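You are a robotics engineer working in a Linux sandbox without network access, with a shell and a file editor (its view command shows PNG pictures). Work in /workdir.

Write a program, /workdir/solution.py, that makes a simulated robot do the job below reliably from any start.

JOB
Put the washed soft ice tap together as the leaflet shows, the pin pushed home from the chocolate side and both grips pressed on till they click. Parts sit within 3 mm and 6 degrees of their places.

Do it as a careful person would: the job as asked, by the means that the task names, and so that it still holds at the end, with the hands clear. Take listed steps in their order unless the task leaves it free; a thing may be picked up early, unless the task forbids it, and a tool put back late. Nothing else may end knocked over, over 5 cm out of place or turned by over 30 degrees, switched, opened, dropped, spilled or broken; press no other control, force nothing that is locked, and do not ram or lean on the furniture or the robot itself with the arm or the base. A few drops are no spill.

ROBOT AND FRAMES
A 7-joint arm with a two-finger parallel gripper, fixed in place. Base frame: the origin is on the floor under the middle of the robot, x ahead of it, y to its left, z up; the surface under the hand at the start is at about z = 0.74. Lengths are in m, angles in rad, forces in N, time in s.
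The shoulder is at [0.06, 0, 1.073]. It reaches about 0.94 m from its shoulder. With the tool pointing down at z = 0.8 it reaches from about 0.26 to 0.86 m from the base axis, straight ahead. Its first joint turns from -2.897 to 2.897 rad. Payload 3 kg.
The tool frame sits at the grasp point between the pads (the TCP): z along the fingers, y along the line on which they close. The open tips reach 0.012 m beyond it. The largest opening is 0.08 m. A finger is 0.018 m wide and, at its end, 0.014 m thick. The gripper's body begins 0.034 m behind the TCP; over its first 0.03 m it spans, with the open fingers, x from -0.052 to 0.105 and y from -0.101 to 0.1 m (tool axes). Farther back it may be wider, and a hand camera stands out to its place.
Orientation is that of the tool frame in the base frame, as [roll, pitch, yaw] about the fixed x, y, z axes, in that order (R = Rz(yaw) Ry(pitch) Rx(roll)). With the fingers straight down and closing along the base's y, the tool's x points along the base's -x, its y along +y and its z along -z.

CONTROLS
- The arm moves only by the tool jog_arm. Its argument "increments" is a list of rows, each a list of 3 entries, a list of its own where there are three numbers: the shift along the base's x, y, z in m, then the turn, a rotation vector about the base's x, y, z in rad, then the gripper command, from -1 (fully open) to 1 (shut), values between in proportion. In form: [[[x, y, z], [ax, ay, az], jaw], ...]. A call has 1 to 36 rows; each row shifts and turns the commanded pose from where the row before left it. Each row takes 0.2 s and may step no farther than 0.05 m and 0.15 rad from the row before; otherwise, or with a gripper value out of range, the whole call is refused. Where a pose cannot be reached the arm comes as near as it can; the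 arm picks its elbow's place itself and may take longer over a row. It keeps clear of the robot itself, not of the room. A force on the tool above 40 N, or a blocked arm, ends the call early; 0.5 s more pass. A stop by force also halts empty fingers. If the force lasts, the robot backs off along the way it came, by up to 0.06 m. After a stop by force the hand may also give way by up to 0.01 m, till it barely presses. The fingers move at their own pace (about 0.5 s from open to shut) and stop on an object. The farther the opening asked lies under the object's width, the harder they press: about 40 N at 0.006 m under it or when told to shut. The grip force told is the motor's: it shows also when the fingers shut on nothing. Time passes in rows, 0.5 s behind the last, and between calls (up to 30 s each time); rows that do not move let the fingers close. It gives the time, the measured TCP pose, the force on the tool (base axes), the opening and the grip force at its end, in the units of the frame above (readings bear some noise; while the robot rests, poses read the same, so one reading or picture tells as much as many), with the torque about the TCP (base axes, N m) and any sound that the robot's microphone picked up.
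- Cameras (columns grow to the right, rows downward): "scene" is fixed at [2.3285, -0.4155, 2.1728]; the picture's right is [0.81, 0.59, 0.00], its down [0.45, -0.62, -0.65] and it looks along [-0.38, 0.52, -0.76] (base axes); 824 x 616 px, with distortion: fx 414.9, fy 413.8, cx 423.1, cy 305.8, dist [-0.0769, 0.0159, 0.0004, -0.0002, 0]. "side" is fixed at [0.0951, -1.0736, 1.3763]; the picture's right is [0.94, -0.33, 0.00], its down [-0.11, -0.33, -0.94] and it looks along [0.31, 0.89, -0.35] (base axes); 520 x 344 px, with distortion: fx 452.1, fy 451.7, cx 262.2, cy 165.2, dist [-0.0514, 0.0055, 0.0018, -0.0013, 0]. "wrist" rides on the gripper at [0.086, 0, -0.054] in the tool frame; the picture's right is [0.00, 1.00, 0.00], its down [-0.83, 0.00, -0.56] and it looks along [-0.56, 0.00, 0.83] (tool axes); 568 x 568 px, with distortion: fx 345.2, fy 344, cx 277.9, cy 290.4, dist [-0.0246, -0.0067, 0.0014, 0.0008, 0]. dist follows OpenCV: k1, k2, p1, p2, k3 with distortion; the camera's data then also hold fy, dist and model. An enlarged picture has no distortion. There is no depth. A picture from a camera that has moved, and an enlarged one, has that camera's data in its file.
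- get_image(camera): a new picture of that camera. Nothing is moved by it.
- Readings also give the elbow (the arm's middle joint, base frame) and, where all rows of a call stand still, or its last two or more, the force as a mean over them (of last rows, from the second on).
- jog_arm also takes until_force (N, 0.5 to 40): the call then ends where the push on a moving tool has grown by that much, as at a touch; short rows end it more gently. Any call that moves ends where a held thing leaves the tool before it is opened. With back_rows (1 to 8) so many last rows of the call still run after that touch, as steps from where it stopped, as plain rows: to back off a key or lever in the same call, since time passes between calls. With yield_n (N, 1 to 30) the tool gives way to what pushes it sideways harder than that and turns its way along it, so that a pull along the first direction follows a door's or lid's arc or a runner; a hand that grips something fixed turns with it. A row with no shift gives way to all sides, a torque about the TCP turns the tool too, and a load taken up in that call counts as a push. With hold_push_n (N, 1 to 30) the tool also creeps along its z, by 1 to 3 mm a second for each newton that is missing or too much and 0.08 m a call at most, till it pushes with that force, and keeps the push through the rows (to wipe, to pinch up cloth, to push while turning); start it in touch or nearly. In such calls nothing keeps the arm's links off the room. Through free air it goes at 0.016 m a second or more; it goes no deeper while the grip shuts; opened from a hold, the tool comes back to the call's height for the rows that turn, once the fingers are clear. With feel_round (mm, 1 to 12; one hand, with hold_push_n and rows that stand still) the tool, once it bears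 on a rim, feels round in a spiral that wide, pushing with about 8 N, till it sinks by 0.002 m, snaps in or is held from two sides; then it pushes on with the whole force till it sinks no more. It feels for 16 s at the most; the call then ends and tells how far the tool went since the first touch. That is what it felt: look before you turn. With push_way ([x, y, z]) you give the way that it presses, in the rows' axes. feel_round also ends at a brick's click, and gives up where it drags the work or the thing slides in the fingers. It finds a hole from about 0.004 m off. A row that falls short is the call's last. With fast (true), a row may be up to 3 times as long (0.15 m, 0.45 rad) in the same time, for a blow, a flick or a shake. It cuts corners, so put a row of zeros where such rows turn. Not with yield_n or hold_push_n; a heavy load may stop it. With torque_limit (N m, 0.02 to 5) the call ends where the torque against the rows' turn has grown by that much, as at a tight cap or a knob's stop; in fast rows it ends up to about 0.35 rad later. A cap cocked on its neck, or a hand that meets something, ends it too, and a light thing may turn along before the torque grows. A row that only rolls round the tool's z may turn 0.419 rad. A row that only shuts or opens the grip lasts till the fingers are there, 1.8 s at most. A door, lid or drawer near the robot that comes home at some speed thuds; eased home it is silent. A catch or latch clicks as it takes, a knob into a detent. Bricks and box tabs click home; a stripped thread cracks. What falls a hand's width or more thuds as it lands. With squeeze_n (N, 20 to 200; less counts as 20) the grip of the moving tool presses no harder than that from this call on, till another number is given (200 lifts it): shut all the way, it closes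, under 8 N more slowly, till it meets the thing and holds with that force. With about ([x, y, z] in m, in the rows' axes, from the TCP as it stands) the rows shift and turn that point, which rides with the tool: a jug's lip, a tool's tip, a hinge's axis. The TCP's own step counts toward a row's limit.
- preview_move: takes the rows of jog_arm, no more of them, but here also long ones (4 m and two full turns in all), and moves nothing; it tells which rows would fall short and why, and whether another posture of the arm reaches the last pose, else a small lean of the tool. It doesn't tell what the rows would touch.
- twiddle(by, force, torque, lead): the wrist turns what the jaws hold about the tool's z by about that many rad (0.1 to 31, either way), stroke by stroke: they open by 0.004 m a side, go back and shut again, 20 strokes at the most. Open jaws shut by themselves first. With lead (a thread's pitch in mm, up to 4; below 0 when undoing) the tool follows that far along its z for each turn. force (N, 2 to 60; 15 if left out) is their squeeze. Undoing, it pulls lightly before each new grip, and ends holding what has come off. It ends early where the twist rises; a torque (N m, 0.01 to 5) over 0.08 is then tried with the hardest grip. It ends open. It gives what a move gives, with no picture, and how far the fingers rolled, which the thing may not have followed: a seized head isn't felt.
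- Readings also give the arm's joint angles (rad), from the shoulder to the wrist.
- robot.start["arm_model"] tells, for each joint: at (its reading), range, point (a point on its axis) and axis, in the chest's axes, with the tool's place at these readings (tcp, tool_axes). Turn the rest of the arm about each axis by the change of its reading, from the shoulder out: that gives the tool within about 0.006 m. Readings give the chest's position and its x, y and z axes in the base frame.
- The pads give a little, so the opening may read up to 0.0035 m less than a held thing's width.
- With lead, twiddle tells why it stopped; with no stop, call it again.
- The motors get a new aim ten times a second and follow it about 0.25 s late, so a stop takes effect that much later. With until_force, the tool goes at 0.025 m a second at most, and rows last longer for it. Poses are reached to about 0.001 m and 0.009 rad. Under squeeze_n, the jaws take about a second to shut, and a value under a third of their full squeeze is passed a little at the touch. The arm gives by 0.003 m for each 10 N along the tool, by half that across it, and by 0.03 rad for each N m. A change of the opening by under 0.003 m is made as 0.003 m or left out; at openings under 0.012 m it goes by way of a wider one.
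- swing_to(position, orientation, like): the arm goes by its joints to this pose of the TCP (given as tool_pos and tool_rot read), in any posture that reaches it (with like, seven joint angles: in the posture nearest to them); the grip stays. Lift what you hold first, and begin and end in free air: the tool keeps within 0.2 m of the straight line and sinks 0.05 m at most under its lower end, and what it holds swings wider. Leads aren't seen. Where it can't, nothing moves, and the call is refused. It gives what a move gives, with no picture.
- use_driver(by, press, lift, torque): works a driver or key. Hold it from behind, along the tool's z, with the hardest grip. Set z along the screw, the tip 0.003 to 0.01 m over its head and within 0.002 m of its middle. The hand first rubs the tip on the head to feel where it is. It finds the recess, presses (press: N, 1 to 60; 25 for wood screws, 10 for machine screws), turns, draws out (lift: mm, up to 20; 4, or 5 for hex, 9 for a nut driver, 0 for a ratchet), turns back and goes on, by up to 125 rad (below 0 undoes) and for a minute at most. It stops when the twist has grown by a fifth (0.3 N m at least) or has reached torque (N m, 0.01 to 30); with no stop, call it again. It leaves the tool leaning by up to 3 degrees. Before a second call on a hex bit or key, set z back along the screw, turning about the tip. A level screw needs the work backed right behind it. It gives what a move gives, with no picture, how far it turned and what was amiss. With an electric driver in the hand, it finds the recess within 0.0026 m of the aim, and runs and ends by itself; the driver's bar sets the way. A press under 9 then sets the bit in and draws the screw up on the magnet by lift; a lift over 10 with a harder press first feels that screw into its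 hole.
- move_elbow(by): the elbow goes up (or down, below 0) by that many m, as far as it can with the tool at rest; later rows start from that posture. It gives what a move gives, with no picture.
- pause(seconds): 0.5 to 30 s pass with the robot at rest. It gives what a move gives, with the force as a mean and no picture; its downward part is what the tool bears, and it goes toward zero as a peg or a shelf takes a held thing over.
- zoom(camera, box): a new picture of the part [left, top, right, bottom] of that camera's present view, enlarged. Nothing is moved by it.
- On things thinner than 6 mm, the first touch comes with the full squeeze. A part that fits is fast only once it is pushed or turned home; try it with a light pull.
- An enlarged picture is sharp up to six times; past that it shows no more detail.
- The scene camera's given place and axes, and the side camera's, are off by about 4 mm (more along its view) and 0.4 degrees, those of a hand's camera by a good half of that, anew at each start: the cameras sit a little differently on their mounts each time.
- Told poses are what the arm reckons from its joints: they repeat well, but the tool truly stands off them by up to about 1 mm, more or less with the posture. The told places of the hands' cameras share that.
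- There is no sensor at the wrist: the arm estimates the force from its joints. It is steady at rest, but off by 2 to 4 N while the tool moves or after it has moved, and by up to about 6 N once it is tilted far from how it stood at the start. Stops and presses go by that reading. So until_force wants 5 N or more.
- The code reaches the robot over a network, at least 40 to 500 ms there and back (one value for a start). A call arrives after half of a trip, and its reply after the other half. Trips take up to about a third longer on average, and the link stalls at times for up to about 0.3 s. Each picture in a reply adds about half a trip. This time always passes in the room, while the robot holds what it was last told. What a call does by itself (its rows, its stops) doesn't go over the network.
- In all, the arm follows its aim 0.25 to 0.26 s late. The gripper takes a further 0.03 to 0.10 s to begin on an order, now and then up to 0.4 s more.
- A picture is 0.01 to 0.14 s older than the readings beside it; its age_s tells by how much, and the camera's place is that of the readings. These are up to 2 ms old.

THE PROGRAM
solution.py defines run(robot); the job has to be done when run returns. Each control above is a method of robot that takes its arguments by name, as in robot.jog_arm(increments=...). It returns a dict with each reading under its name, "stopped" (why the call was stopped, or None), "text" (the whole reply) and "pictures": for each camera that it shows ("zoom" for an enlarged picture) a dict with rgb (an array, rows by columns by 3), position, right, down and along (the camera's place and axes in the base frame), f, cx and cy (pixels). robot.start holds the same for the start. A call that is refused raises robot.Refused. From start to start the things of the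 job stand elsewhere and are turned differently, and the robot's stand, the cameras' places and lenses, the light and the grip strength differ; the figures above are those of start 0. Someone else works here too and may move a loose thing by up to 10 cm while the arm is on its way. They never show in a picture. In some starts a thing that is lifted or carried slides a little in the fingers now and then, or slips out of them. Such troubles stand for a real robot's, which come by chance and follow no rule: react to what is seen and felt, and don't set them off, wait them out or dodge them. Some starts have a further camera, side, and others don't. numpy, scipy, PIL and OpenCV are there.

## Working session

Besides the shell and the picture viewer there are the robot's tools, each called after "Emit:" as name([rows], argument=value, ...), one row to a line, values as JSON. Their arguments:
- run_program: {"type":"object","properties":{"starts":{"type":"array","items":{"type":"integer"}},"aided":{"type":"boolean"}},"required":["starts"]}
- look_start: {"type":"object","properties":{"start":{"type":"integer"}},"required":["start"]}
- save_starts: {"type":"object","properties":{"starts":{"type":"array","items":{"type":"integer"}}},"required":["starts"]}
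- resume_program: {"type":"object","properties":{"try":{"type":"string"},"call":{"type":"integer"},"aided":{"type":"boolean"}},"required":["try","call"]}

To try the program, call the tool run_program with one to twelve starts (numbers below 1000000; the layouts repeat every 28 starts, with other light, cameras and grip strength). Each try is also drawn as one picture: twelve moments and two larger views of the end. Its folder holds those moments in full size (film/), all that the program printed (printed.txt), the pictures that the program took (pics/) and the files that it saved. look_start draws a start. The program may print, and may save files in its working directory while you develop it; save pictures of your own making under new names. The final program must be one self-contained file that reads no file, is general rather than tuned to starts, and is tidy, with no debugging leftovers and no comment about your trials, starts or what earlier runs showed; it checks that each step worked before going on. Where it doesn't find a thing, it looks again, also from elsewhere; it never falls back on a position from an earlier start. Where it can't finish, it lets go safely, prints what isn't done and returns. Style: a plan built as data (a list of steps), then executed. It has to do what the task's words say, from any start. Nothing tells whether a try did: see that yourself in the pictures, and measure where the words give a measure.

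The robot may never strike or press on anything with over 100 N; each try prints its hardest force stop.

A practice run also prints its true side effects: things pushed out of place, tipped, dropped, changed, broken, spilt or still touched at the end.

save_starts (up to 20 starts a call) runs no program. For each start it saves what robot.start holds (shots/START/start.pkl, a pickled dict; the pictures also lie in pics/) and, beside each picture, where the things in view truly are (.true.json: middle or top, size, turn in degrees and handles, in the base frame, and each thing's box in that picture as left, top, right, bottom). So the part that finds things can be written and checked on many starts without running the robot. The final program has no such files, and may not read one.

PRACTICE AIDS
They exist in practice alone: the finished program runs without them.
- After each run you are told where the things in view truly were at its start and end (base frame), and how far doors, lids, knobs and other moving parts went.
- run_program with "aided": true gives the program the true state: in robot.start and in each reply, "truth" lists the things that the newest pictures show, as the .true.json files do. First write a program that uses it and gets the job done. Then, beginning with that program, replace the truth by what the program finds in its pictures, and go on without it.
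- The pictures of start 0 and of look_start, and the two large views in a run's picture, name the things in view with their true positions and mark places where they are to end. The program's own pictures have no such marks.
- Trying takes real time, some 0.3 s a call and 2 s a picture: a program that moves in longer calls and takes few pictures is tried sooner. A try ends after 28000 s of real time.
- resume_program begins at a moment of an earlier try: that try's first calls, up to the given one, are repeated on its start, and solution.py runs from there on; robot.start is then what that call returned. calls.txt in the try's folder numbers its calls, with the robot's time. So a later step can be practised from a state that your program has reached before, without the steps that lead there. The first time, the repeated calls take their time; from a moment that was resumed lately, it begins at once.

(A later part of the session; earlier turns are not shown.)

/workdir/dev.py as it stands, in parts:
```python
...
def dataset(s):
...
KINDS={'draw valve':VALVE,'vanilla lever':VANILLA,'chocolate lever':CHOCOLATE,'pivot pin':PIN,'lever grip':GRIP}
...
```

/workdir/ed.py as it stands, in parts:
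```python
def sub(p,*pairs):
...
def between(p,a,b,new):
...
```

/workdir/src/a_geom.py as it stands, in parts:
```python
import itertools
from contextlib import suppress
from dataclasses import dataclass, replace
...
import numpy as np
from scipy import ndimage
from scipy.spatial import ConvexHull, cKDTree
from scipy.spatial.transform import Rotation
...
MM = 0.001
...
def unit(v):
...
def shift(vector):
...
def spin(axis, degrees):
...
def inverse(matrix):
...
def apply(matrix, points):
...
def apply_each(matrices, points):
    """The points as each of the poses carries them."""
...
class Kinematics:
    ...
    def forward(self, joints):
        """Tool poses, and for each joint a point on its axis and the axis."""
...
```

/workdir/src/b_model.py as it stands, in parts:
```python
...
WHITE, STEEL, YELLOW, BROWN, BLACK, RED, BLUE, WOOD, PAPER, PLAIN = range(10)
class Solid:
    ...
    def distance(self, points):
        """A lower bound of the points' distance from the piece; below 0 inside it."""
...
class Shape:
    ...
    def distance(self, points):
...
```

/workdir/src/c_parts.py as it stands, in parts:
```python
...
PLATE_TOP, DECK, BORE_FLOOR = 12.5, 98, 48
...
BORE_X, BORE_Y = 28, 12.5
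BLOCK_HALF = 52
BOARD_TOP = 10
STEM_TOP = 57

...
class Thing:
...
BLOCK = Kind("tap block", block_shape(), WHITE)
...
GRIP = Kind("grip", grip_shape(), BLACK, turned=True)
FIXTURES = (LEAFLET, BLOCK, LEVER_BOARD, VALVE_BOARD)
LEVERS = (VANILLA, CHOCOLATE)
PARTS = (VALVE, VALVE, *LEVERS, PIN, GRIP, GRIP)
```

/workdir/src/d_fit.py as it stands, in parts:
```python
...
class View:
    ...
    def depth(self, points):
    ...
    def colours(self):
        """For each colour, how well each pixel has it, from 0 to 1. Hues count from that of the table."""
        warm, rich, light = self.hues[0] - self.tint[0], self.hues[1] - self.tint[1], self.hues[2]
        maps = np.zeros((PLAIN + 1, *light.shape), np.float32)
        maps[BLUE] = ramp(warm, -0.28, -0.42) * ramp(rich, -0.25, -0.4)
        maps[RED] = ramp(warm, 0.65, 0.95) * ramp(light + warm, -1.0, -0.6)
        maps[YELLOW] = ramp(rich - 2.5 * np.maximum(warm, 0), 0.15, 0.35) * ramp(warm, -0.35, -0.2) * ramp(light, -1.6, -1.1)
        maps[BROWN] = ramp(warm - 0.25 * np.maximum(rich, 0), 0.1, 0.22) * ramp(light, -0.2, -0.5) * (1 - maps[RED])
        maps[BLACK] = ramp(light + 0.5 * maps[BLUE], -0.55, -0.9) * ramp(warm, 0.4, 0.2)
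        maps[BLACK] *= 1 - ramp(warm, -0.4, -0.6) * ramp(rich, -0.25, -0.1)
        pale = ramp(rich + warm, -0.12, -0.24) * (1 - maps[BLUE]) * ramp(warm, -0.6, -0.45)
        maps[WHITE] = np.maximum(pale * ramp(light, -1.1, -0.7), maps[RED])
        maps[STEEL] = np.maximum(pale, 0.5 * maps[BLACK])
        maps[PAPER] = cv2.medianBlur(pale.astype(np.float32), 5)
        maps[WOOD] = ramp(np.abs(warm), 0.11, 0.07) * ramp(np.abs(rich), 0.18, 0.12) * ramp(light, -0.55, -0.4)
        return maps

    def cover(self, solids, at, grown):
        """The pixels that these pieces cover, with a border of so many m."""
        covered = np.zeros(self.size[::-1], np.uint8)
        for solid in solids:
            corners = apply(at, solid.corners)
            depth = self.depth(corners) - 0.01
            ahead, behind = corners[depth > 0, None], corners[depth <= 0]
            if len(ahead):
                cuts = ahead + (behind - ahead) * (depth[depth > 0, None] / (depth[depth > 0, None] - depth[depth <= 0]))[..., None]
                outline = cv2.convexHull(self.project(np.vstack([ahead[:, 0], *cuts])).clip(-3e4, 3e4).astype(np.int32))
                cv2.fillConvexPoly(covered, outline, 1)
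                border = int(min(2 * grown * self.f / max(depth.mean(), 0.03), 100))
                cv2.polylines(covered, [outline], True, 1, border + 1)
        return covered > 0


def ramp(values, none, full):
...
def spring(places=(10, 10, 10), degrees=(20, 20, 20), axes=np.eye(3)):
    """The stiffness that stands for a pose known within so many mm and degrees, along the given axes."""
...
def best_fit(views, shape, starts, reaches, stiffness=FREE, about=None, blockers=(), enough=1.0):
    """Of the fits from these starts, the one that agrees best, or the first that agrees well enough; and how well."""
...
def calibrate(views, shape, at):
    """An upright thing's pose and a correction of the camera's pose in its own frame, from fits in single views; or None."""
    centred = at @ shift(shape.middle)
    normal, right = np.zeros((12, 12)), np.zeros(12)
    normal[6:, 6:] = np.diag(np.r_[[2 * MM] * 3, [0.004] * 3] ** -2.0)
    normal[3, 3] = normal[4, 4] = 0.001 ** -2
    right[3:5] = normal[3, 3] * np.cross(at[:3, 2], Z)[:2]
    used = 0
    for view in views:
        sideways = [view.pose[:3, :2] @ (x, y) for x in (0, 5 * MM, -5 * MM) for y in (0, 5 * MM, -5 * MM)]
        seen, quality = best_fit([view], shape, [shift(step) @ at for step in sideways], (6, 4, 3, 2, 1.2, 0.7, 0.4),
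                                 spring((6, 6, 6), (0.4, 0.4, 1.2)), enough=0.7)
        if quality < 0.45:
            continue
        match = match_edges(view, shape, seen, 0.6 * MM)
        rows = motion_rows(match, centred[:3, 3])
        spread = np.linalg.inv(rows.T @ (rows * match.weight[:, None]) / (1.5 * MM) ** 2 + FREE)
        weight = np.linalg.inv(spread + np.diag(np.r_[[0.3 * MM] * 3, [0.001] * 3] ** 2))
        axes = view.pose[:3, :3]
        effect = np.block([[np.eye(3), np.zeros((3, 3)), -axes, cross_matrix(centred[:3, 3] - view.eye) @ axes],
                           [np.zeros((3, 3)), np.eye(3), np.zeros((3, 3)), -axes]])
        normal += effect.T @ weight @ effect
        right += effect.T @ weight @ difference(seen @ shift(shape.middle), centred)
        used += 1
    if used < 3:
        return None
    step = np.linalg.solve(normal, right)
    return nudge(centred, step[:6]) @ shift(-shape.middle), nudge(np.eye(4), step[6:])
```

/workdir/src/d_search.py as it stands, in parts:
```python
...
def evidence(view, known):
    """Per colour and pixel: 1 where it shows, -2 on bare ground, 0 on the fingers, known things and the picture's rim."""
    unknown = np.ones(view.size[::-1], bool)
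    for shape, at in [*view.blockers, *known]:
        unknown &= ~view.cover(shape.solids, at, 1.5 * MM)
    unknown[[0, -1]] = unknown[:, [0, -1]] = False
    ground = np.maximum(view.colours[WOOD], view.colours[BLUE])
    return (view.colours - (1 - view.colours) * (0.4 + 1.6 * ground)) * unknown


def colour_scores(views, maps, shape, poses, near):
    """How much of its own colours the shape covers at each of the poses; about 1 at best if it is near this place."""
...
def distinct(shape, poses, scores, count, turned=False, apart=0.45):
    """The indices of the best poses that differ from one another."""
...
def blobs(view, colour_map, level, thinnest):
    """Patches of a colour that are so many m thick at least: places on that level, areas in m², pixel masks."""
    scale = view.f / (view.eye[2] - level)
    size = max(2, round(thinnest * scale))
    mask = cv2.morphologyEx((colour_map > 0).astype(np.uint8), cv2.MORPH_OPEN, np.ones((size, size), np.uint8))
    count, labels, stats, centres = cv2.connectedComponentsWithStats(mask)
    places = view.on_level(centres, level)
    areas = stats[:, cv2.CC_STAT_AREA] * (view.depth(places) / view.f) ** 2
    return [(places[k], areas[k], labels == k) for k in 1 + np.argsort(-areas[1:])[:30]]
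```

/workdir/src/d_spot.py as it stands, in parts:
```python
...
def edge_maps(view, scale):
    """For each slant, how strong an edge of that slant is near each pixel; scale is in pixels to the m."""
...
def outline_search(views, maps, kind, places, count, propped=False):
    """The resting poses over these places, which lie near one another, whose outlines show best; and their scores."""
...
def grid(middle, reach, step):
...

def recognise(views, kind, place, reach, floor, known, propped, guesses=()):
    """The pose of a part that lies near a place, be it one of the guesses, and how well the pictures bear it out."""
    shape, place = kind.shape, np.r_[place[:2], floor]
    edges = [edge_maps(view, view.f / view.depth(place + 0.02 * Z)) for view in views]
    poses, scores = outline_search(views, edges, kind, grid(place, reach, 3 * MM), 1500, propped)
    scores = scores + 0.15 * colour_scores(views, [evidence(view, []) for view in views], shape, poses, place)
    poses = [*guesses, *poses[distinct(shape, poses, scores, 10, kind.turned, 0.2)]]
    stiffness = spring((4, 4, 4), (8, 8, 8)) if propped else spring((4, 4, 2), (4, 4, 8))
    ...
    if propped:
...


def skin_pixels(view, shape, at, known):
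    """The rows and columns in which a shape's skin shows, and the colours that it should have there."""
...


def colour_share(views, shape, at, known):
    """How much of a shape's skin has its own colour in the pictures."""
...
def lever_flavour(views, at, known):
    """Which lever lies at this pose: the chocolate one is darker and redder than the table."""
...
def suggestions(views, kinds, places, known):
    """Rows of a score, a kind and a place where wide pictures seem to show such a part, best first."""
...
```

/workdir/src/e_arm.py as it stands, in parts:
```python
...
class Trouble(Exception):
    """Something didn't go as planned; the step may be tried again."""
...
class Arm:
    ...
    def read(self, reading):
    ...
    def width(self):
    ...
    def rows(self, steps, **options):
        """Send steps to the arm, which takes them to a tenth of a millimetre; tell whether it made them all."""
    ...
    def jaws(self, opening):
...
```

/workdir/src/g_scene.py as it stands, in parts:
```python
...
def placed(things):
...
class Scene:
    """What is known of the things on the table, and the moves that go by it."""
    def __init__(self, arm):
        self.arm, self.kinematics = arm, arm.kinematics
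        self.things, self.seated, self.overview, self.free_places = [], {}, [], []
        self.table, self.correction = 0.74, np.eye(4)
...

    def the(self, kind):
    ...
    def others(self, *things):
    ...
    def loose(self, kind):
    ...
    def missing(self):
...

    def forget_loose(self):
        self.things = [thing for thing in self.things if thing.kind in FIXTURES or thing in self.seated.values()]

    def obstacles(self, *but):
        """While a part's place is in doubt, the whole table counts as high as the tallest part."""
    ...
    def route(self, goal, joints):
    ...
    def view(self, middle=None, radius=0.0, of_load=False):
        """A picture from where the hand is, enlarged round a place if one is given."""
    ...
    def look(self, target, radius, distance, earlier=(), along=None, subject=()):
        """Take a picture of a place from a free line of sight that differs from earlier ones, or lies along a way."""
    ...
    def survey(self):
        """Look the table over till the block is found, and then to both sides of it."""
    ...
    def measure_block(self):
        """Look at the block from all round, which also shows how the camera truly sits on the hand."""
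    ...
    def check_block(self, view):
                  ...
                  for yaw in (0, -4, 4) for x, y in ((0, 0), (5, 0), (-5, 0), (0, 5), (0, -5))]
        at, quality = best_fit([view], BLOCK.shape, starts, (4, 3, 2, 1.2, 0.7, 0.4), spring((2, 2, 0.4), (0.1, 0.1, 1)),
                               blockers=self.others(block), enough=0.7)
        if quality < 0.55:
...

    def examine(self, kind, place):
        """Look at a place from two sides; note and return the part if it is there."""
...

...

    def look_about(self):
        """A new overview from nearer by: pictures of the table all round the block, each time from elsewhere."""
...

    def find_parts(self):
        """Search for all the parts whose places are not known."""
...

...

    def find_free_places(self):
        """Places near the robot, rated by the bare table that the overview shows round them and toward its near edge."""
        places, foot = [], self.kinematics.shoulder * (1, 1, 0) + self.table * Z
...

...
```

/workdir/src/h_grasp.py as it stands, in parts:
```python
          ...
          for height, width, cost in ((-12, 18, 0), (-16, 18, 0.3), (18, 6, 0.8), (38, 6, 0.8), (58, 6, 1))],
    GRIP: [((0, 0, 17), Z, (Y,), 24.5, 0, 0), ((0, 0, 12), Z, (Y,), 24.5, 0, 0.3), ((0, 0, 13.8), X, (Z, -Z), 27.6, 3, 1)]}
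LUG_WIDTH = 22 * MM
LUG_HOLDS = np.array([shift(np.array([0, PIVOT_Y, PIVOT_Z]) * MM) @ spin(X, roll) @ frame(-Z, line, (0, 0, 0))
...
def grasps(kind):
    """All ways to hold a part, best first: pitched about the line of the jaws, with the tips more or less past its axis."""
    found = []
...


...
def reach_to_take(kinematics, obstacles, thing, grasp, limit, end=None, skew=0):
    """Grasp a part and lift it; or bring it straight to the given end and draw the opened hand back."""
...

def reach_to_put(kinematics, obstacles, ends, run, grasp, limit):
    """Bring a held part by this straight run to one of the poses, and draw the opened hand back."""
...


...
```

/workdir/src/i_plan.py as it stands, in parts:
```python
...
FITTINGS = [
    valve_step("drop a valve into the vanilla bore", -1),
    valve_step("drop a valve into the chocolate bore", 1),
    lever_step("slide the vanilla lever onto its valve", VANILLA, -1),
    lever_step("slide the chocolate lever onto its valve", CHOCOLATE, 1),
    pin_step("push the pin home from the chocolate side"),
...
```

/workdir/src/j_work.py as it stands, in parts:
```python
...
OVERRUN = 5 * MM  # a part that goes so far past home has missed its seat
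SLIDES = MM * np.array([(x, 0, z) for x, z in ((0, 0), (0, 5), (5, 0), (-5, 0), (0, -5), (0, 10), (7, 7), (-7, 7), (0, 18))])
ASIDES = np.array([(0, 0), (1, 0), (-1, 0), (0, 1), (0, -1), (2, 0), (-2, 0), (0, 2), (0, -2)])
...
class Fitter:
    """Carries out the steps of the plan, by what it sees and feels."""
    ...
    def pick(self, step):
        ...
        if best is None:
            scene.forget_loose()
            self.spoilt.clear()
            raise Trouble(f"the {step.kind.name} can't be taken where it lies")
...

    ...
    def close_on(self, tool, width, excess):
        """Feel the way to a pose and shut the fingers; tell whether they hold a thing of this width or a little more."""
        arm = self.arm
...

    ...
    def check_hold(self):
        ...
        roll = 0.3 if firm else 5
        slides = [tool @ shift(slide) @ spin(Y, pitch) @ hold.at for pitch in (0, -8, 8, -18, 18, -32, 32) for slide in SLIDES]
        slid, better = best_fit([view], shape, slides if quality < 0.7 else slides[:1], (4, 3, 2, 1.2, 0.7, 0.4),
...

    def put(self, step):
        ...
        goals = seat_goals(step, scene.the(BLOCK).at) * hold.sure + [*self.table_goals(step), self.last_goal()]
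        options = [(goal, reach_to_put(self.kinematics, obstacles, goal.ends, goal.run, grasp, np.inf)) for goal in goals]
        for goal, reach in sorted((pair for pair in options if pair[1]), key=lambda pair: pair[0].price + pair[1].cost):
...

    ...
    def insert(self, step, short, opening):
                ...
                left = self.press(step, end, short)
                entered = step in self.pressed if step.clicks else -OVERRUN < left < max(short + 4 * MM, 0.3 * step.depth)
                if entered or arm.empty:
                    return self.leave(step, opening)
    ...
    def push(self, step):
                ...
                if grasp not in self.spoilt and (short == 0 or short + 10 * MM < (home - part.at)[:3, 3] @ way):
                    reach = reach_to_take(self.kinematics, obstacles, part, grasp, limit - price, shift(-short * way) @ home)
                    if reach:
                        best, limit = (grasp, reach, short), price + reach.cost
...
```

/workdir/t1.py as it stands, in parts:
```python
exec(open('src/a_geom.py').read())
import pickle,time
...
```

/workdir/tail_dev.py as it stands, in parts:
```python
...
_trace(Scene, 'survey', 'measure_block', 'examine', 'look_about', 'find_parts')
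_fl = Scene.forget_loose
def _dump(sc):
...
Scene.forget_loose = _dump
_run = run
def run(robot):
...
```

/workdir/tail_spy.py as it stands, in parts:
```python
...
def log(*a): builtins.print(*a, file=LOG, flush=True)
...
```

```bash
cd /workdir && python3 - <<'E'
from ed import *
sub('a_geom.py',("from scipy import ndimage\n",""),("import itertools\n",'''"""Puts the soft ice tap together: valves, levers, pin and grips, in the leaflet's order.

Things are found by laying their models on the hand camera's pictures. Each part is taken with a grasp that also suits
its seat, or else is first set down on the table and taken anew. It is pushed home by feel, and then looked at.
"""
import itertools
'''))
sub('d_fit.py',
("""        maps[YELLOW] = ramp(rich - 2.5 * np.maximum(warm, 0), 0.15, 0.35) * ramp(warm, -0.35, -0.2) * ramp(light, -1.6, -1.1)
""","""        maps[YELLOW] = ramp(rich - 2.5 * np.maximum(warm, 0), 0.15, 0.35) * ramp(warm, -0.35, -0.2)
        maps[YELLOW] *= ramp(light, -1.6, -1.1)
"""),
("""            ahead, behind = corners[depth > 0, None], corners[depth <= 0]
            if len(ahead):
                cuts = ahead + (behind - ahead) * (depth[depth > 0, None] / (depth[depth > 0, None] - depth[depth <= 0]))[..., None]
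""","""            front = depth > 0
            ahead, behind = corners[front, None], corners[~front]
            if len(ahead):
                cuts = ahead + (behind - ahead) * (depth[front, None] / (depth[front, None] - depth[~front]))[..., None]
"""),
("An upright thing's pose and a correction of the camera's pose in its own frame, from fits in single views; or None.","An upright thing's pose and a correction of the camera's pose, from fits in single views; or None."))
sub('d_search.py',("Per colour and pixel: 1 where it shows, -2 on bare ground, 0 on the fingers, known things and the picture's rim.","Per colour and pixel: 1 where it shows, -2 on bare ground, 0 on the fingers, known things and the rim."),
("    count, labels, stats","    _, labels, stats"))
sub('h_grasp.py',("""    GRIP: [((0, 0, 17), Z, (Y,), 24.5, 0, 0), ((0, 0, 12), Z, (Y,), 24.5, 0, 0.3), ((0, 0, 13.8), X, (Z, -Z), 27.6, 3, 1)]}""",
"""    GRIP: [((0, 0, 17), Z, (Y,), 24.5, 0, 0), ((0, 0, 12), Z, (Y,), 24.5, 0, 0.3),
           ((0, 0, 13.8), X, (Z, -Z), 27.6, 3, 1)]}"""),
("All ways to hold a part, best first: pitched about the line of the jaws, with the tips more or less past its axis.","All ways to hold a part, best first: pitched about the jaws' line, with the tips more or less past its axis."))
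sub('g_scene.py',("""        at, quality = best_fit([view], BLOCK.shape, starts, (4, 3, 2, 1.2, 0.7, 0.4), spring((2, 2, 0.4), (0.1, 0.1, 1)),
                               blockers=self.others(block), enough=0.7)""","""        at, quality = best_fit([view], BLOCK.shape, starts, (4, 3, 2, 1.2, 0.7, 0.4),
                               spring((2, 2, 0.4), (0.1, 0.1, 1)), blockers=self.others(block), enough=0.7)"""),
("Places near the robot, rated by the bare table that the overview shows round them and toward its near edge.","Places near the robot, rated by the bare table that the overview shows round them."))
sub('j_work.py',("""SLIDES = MM * np.array([(x, 0, z) for x, z in ((0, 0), (0, 5), (5, 0), (-5, 0), (0, -5), (0, 10), (7, 7), (-7, 7), (0, 18))])""",
"""SLIDES = [shift((x * MM, 0, z * MM)) @ spin(Y, pitch) for pitch in (0, -8, 8, -18, 18, -32, 32)
          for x, z in ((0, 0), (0, 5), (5, 0), (-5, 0), (0, -5), (0, 10), (7, 7), (-7, 7), (0, 18))]"""),
("""        slides = [tool @ shift(slide) @ spin(Y, pitch) @ hold.at for pitch in (0, -8, 8, -18, 18, -32, 32) for slide in SLIDES]""","""        slides = [tool @ slide @ hold.at for slide in SLIDES]"""),
("Feel the way to a pose and shut the fingers; tell whether they hold a thing of this width or a little more.","Feel the way to a pose and shut the fingers; tell whether they hold a thing of about this width."),
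("""        options = [(goal, reach_to_put(self.kinematics, obstacles, goal.ends, goal.run, grasp, np.inf)) for goal in goals]""","""        options = [(goal, reach_to_put(self.kinematics, obstacles, goal.ends, goal.run, grasp)) for goal in goals]"""),
("""                entered = step in self.pressed if step.clicks else -OVERRUN < left < max(short + 4 * MM, 0.3 * step.depth)
                if entered or arm.empty:""","""                entered = -OVERRUN < left < max(short + 4 * MM, 0.3 * step.depth)
                if (step in self.pressed if step.clicks else entered) or arm.empty:"""),
("""                    reach = reach_to_take(self.kinematics, obstacles, part, grasp, limit - price, shift(-short * way) @ home)
""","""                    end = shift(-short * way) @ home
                    reach = reach_to_take(self.kinematics, obstacles, part, grasp, limit - price, end)
"""))
sub('h_grasp.py',("def reach_to_put(kinematics, obstacles, ends, run, grasp, limit):","def reach_to_put(kinematics, obstacles, ends, run, grasp, limit=np.inf):"))
E
awk 'length>120{print FILENAME":"FNR": "length}' src/*.py; grep -n "ndimage" src/*.py dev.py
for f in runs/02[2-6]*/log.txt; do grep -B1 "held thing left the tool" $f | grep "^   [0-9]" | grep -B1 "held thing" | awk -v f=${f:5:12} '{print f, substr($0,4,100)}' ; done | grep -v "^--" | sed 's/F\[.*\]//; s/{.until_force.: ..}//' | cut -c1-90; grep -c "slipped out" runs/02[2-6]*/log.txt | grep -v ":0"
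```

```text
022_start11/ 95 210s swing 0  p[486.1 453.4 900.1]  w13.7 g24  
022_start11/ 96 211s swing 0  p[484.6 469.7 908.3]  w0.0 g18 the held thing left the tool;
022_start18/ 226 497s swing 0  p[211.8 728.8 835.7]  w0.0 g28 the held thing left the tool
022_start18/ 266 574s jog_a 1  p[394.2 701.9 927.9]  w21.1 g40  
022_start18/ 267 575s jog_a 15  p[393.4 701.5 921.4]  w0.0 g32 stopped in row
023_start32/ 151 342s jog_a 1  p[611.2 -76.9 811.2]  w13.5 g27  
023_start32/ 152 345s jog_a 12  p[611.3 -76.7 847.4]  w0.0 g21 stopped in row
023_start34/ 51 120s jog_a 1  p[169.4 588.9 757.2]  w22.8 g30  
023_start34/ 52 122s jog_a 12  p[169.6 589.  779.7]  w0.0 g22 stopped in row 
023_start34/ 133 288s swing 0  p[297.5 654.5 965.2]  w22.6 g30  
023_start34/ 134 292s swing 0  p[303.5 406.9 879.9]  w0.0 g23 the held thing left the tool
023_start34/ 186 400s swing 0  p[532.  479.8 947.5]  w13.7 g30  
023_start34/ 187 403s swing 0  p[402.6 566.2 958.4]  w0.0 g23 the held thing left the tool
023_start40/ 116 256s jog_a 36  p[293.9 656.3 917.9]  w0.0 g28 stopped in row
024_start51/ 142 305s swing 0  p[288.7 388.4 989.2]  w0.0 g31 the held thing left the tool
024_start53/ 58 141s swing 0  p[243.9 760.  898.5]  w0.0 g22 the held thing left the tool;
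024_start53/ 308 640s swing 0  p[ 287.8  533.4 1114.5]  w0.0 g20 the held thing left the t
025_start43/ 118 250s swing 0  p[554.5 456.7 945.5]  w0.0 g32 the held thing left the tool
025_start43/ 210 446s jog_a 1  p[640.7 342.  767.6]  w16.7 g40  
025_start43/ 211 449s jog_a 12  p[640.9 341.8 812.8]  w0.0 g28 stopped in row
025_start56/ 208 439s jog_a 1  p[472.  366.9 763.1]  w23.0 g27  
025_start56/ 209 441s jog_a 12  p[472.  367.  796.8]  w0.0 g19 stopped in row
025_start64/ 51 121s jog_a 1  p[565.1 383.7 825.1]  w23.0 g27  
025_start64/ 52 123s jog_a 12  p[565.5 383.5 848.8]  w0.0 g21 stopped in row 
025_start74/ 176 412s jog_a 1  p[423.  535.3 800.3]  w13.7 g31  
025_start74/ 177 415s jog_a 12  p[423.6 535.4 845. ]  w0.0 g24 stopped in row
025_start74/ 484 1083s jog_a 1  p[518.  387.7 765.6]  w16.9 g31  
025_start74/ 485 1086s jog_a 12  p[517.4 387.4 810.6]  w0.0 g22 stopped in ro
026_start83/ 75 195s swing 0  p[480.5 369.7 908.9]  w22.7 g26  
026_start83/ 76 197s swing 0  p[487.6 363.  908.4]  w0.0 g21 the held thing left the tool;
026_start96/ 76 161s swing 0  p[298.4 597.8 893.3]  w22.7 g32  
026_start96/ 77 165s swing 0  p[390.4 638.4 926.1]  w0.0 g25 the held thing left the tool;
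026_start96/ 110 227s swing 0  p[281.1 631.5 886.2]  w22.7 g32  
026_start96/ 111 229s swing 0  p[286.8 569.8 845.7]  w0.0 g25 the held thing left the tool
```

```bash
cd /workdir && cp -r src /tmp/src_bak6 && python3 - <<'E'
from ed import *
between('d_spot.py','def recognise(','def skin_pixels','''def overlaps(shape, at, things):
    """Whether a shape at this pose would lie well inside one of the things."""
    cloud = apply(at, shape.cloud[::3])
    return any(other.distance(apply(inverse(place), cloud)).min() < -5 * MM for other, place in things)


def recognise(views, kind, places, known, propped, guesses):
    """The pose of a part that lies over one of these places or at a guess, and how well the pictures bear it out."""
    shape, middle = kind.shape, places.mean(0)
    edges = [edge_maps(view, view.f / view.depth(middle + 0.02 * Z)) for view in views]
    poses, scores = outline_search(views, edges, kind, places, 3000, propped)
    scores = scores + 0.15 * colour_scores(views, [evidence(view, []) for view in views], shape, poses, middle)
    poses = [at for at in poses[distinct(shape, poses, scores, 40, kind.turned, 0.2)] if not overlaps(shape, at, known)]
    stiffness = spring((4, 4, 4), (8, 8, 8)) if propped else spring((4, 4, 2), (4, 4, 8))
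    at, quality = best_fit(views, shape, [*guesses, *poses[:10]], (3, 2.2, 1.5, 1, 0.6), stiffness, blockers=known,
                           enough=0.88)
    if propped and quality:
        again = best_fit(views, shape, [at], (4, 3, 2.2, 1.5, 1, 0.6), stiffness, blockers=known)
        return again if again[1] > quality else (at, quality)
    return at, quality


''')
between('g_scene.py','    def examine(self','    def look_about','''    def examine(self, kind, place, guesses=()):
        """Look at a place, on the table or on top of the block, from two sides; note and return the part there."""
        floors, reach = (BLOCK_TOPS, 34 * MM) if place[2] > self.table + 0.09 else ([0], 22 * MM)
        places = np.vstack([grid(np.r_[place[:2], self.table + floor * MM], reach, 3 * MM) for floor in floors])
        views, place = [], places.mean(0) + 0.03 * Z
        known = placed(thing for thing in self.things if thing.kind.colour != BLUE)
        for needed in (0.45, 0.58):
            views.append(self.look(place, kind.shape.radius + reach + 8 * MM, 0.22, views))
            at, quality = recognise(views, kind, places, known, False, ())
            if quality < 0.75 and (quality > 0.3 or guesses):
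                other, better = recognise(views, kind, places, known, True, guesses)
                if better > quality + 0.1:
                    at, quality = other, better - 0.08
            if quality < needed:
                return None
            kind = lever_flavour(views, at, known) if kind in LEVERS else kind
            if quality - 0.5 * max(0.5 - colour_share(views, kind.shape, at, known), 0) < needed:
                return None
            guesses = [shift(far * MM * unit(place - views[0].eye)) @ at for far in (0, -4, 4, -8, 8, -12, 12)]
        part = Thing(kind, at)
        if kind not in self.missing() or self.taken(part.middle) or overlaps(kind.shape, at, known):
            return None
        self.things.append(part)
        return part

    def taken(self, place):
        """Whether a part that is already known fills this place."""
        return any(np.linalg.norm(thing.middle - place) < 14 * MM
                   or thing.kind.shape.distance(apply(inverse(thing.at), [place]))[0] < -4 * MM
                   for thing in self.things if thing.kind in PARTS)

''')
between('g_scene.py','    def find_parts(self','    def find_free_places','''    def follow_up(self, leads):
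        """Examine these places, given with a kind and guesses at the pose, while such a part is missing."""
        for kind, place, guesses in leads:
            if kind in self.missing() and not self.taken(place):
                with suppress(Trouble):
                    self.examine(kind, place, guesses)

    def find_parts(self):
        """Search for the loose parts: where they last lay, where the overview seems to show them, and on the block."""
        block = self.the(BLOCK).at
        places = grid(block[:3, 3], 0.55, 4 * MM)
        reach = np.linalg.norm((places - self.kinematics.shoulder)[:, :2], axis=1)
        places = places[(reach > 0.25) & (reach < 0.97)]
        self.follow_up((part.kind, part.middle, [part.at]) for part in self.forgotten)
        self.forgotten = []
        for attempt in range(3):
            if not self.missing():
                break
            if attempt:
                self.look_about()
            known = placed(thing for thing in self.things if thing.kind.colour != BLUE)
            found = suggestions(self.overview, self.missing(), places, known)
            self.follow_up((kind, place, []) for _, kind, place in found)
            if attempt < 2:
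                tops = apply(block, MM * np.array([(x, 0, DECK) for x in ((-28, 28), (0,))[attempt]]))
                self.follow_up((kind, top, []) for kind in dict.fromkeys(self.missing()) for top in tops)
        self.wary = False

    def take_stock(self):
        """Find out where everything is."""
        self.forgotten += [part for kind in dict.fromkeys(PARTS) for part in self.loose(kind)]
        self.things = [thing for thing in self.things if thing not in self.forgotten]
        self.survey()
        self.measure_block()
        self.free_places = self.find_free_places()
        self.find_parts()

''')
sub('g_scene.py',("""    def forget_loose(self):
        self.things = [thing for thing in self.things if thing.kind in FIXTURES or thing in self.seated.values()]

""",""),("self.things, self.seated, self.overview, self.free_places = [], {}, [], []","self.things, self.seated, self.forgotten, self.overview, self.free_places = [], {}, [], [], []"))
sub('j_work.py',("            scene.forget_loose()\n",""))
sub('c_parts.py',("BLOCK_HALF = 52\n","BLOCK_HALF = 52\nBLOCK_TOPS = (DECK, 109, 121)  # the deck, the levers' forks and the lugs\n"))
s=open('tail_dev.py').read()
a=s.index('_fl = Scene.forget_loose'); b=s.index('_run = run')
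s=s[:a]+'''_pk = Fitter.pick
def _pick(self, step):
    try: return _pk(self, step)
    except Trouble as e:
        sc = self.scene
        if "can't be taken" in str(e): pickle.dump(dict(things=[(t.kind.name, t.at) for t in sc.things], seated={FITTINGS.index(k): sc.things.index(v) for k, v in sc.seated.items()}, table=sc.table, free=sc.free_places, joints=sc.arm.joints), open(f'scene{ROBOT.n}.pkl', 'wb'))
        raise
Fitter.pick = _pick
_ex = Scene.examine
def _examine(sc, kind, place, guesses=()):
    n = ROBOT.n; state = dict(things=[(t.kind.name, t.at) for t in sc.things], table=sc.table, bias=sc.arm.bias, corr=sc.correction, tint=sc.tint, kind=kind.name, place=place, mount=sc.arm.mount, width=sc.arm.width)
    r = _ex(sc, kind, place, guesses); state['truth'] = ROBOT.last.get('truth'); EX[n] = state; pickle.dump(EX, open('examined.pkl', 'wb'))
    log('  examine ->', r and r.kind.name); return r
Scene.examine = _examine; EX = {}
'''+s[b:]
open('tail_dev.py','w').write(s)
E
cat > tail_drop.py <<'E'

RNG = np.random.default_rng(int(time.time() * 1000) % 2 ** 31); DROPS = []
_follow = Scene.follow
def _drop_follow(sc, route):
    who = sys._getframe(1).f_code.co_name
    if sc.held and who == 'put' and len(DROPS) < 3 and sc.held.kind not in DROPS and RNG.random() < 0.55:
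        arm, block = sc.arm, sc.the(BLOCK).at
        qs, legs, q0 = [], [], arm.joints
        for k, (tool, q) in enumerate(route):
            qs += list(np.linspace(q0, q, 30)[1:]); legs += [k] * 29; q0 = q
        tools = sc.kinematics.forward(np.array(qs))[0]
        mids = apply_each(tools @ sc.held.at, sc.held.kind.shape.middle[None])[:, 0]
        far = np.linalg.norm((mids - block[:3, 3])[:, :2], axis=1)
        near = np.flatnonzero(far < 0.055)
        travelled = np.r_[0, np.cumsum(np.linalg.norm(np.diff(mids, axis=0), axis=1))]
        k = RNG.choice(near) if len(near) and RNG.random() < 0.7 else np.searchsorted(travelled, RNG.random() * travelled[-1])
        _follow(sc, route[:legs[k]] + [(tools[k], qs[k])])
        DROPS.append(sc.held.kind); log('INJECT', sc.held.kind.name, (apply(inverse(block), mids[k]) * 1000).round())
        arm.jaws(arm.width + 12 * MM); arm.rows(np.zeros((4, 6))); sc.held = None
        raise Trouble('injected drop')
    _follow(sc, route)
Scene.follow = _drop_follow
E
./build.sh tail_spy.py tail_dev.py tail_drop.py; awk 'length>120{print FILENAME":"FNR": "length}' src/*.py
cat > t45.py <<'E'
from dev import *
for s in (0,2,7,11,13,18):
    D=dataset(s); known=placed(t for t in D['things'] if t.kind.colour!=BLUE); out=[]; tb=[t for t in D['things'] if t.kind is BLOCK][0].at[2,3]
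    for tag,vs in D['parts']:
        k=KINDS[tag['name']]; t0=time.process_time()
        at,q=recognise(vs,k,grid(np.r_[tag['centre'][:2],tb],22*MM,3*MM),known,False,())
        out.append(f"{q:.2f}/{np.linalg.norm(apply(at,k.shape.middle)-tag['centre'])*1000:.0f}{'OV' if overlaps(k.shape,at,known) else ''}/{time.process_time()-t0:.1f}s")
    print(s,*out)
E
python3 t45.py
```

```text
2347 solution.py
0 0.92/1/1.0s 0.79/2/0.7s 0.95/1/0.9s 0.88/1/0.5s 0.92/1/0.5s 0.82/1/0.8s 0.90/1/0.4s
2 0.91/2/0.6s 0.75/1/0.7s 0.90/1/0.6s 0.89/2/0.4s 0.87/1/0.6s 0.92/1/0.4s 0.90/1/0.4s
7 0.81/2/0.7s 0.93/1/0.6s 0.91/2/0.6s 0.87/2/0.9s 0.90/2/0.4s 0.88/1/0.5s 0.91/1/0.4s
11 0.82/2/0.7s 0.93/2/0.6s 0.95/2/0.6s 0.81/2/0.6s 0.92/2/0.4s 0.72/2/0.7s 0.93/2/0.4s
13 0.80/1/0.6s 0.60/3/0.9s 0.89/1/0.6s 0.87/1/0.8s 0.89/1/0.4s 0.92/1/0.4s 0.87/1/0.6s
18 0.79/2/0.7s 0.94/2/0.5s 0.82/1/0.9s 0.93/1/0.3s 0.93/2/0.3s 0.88/2/0.4s 0.90/2/0.5s
```

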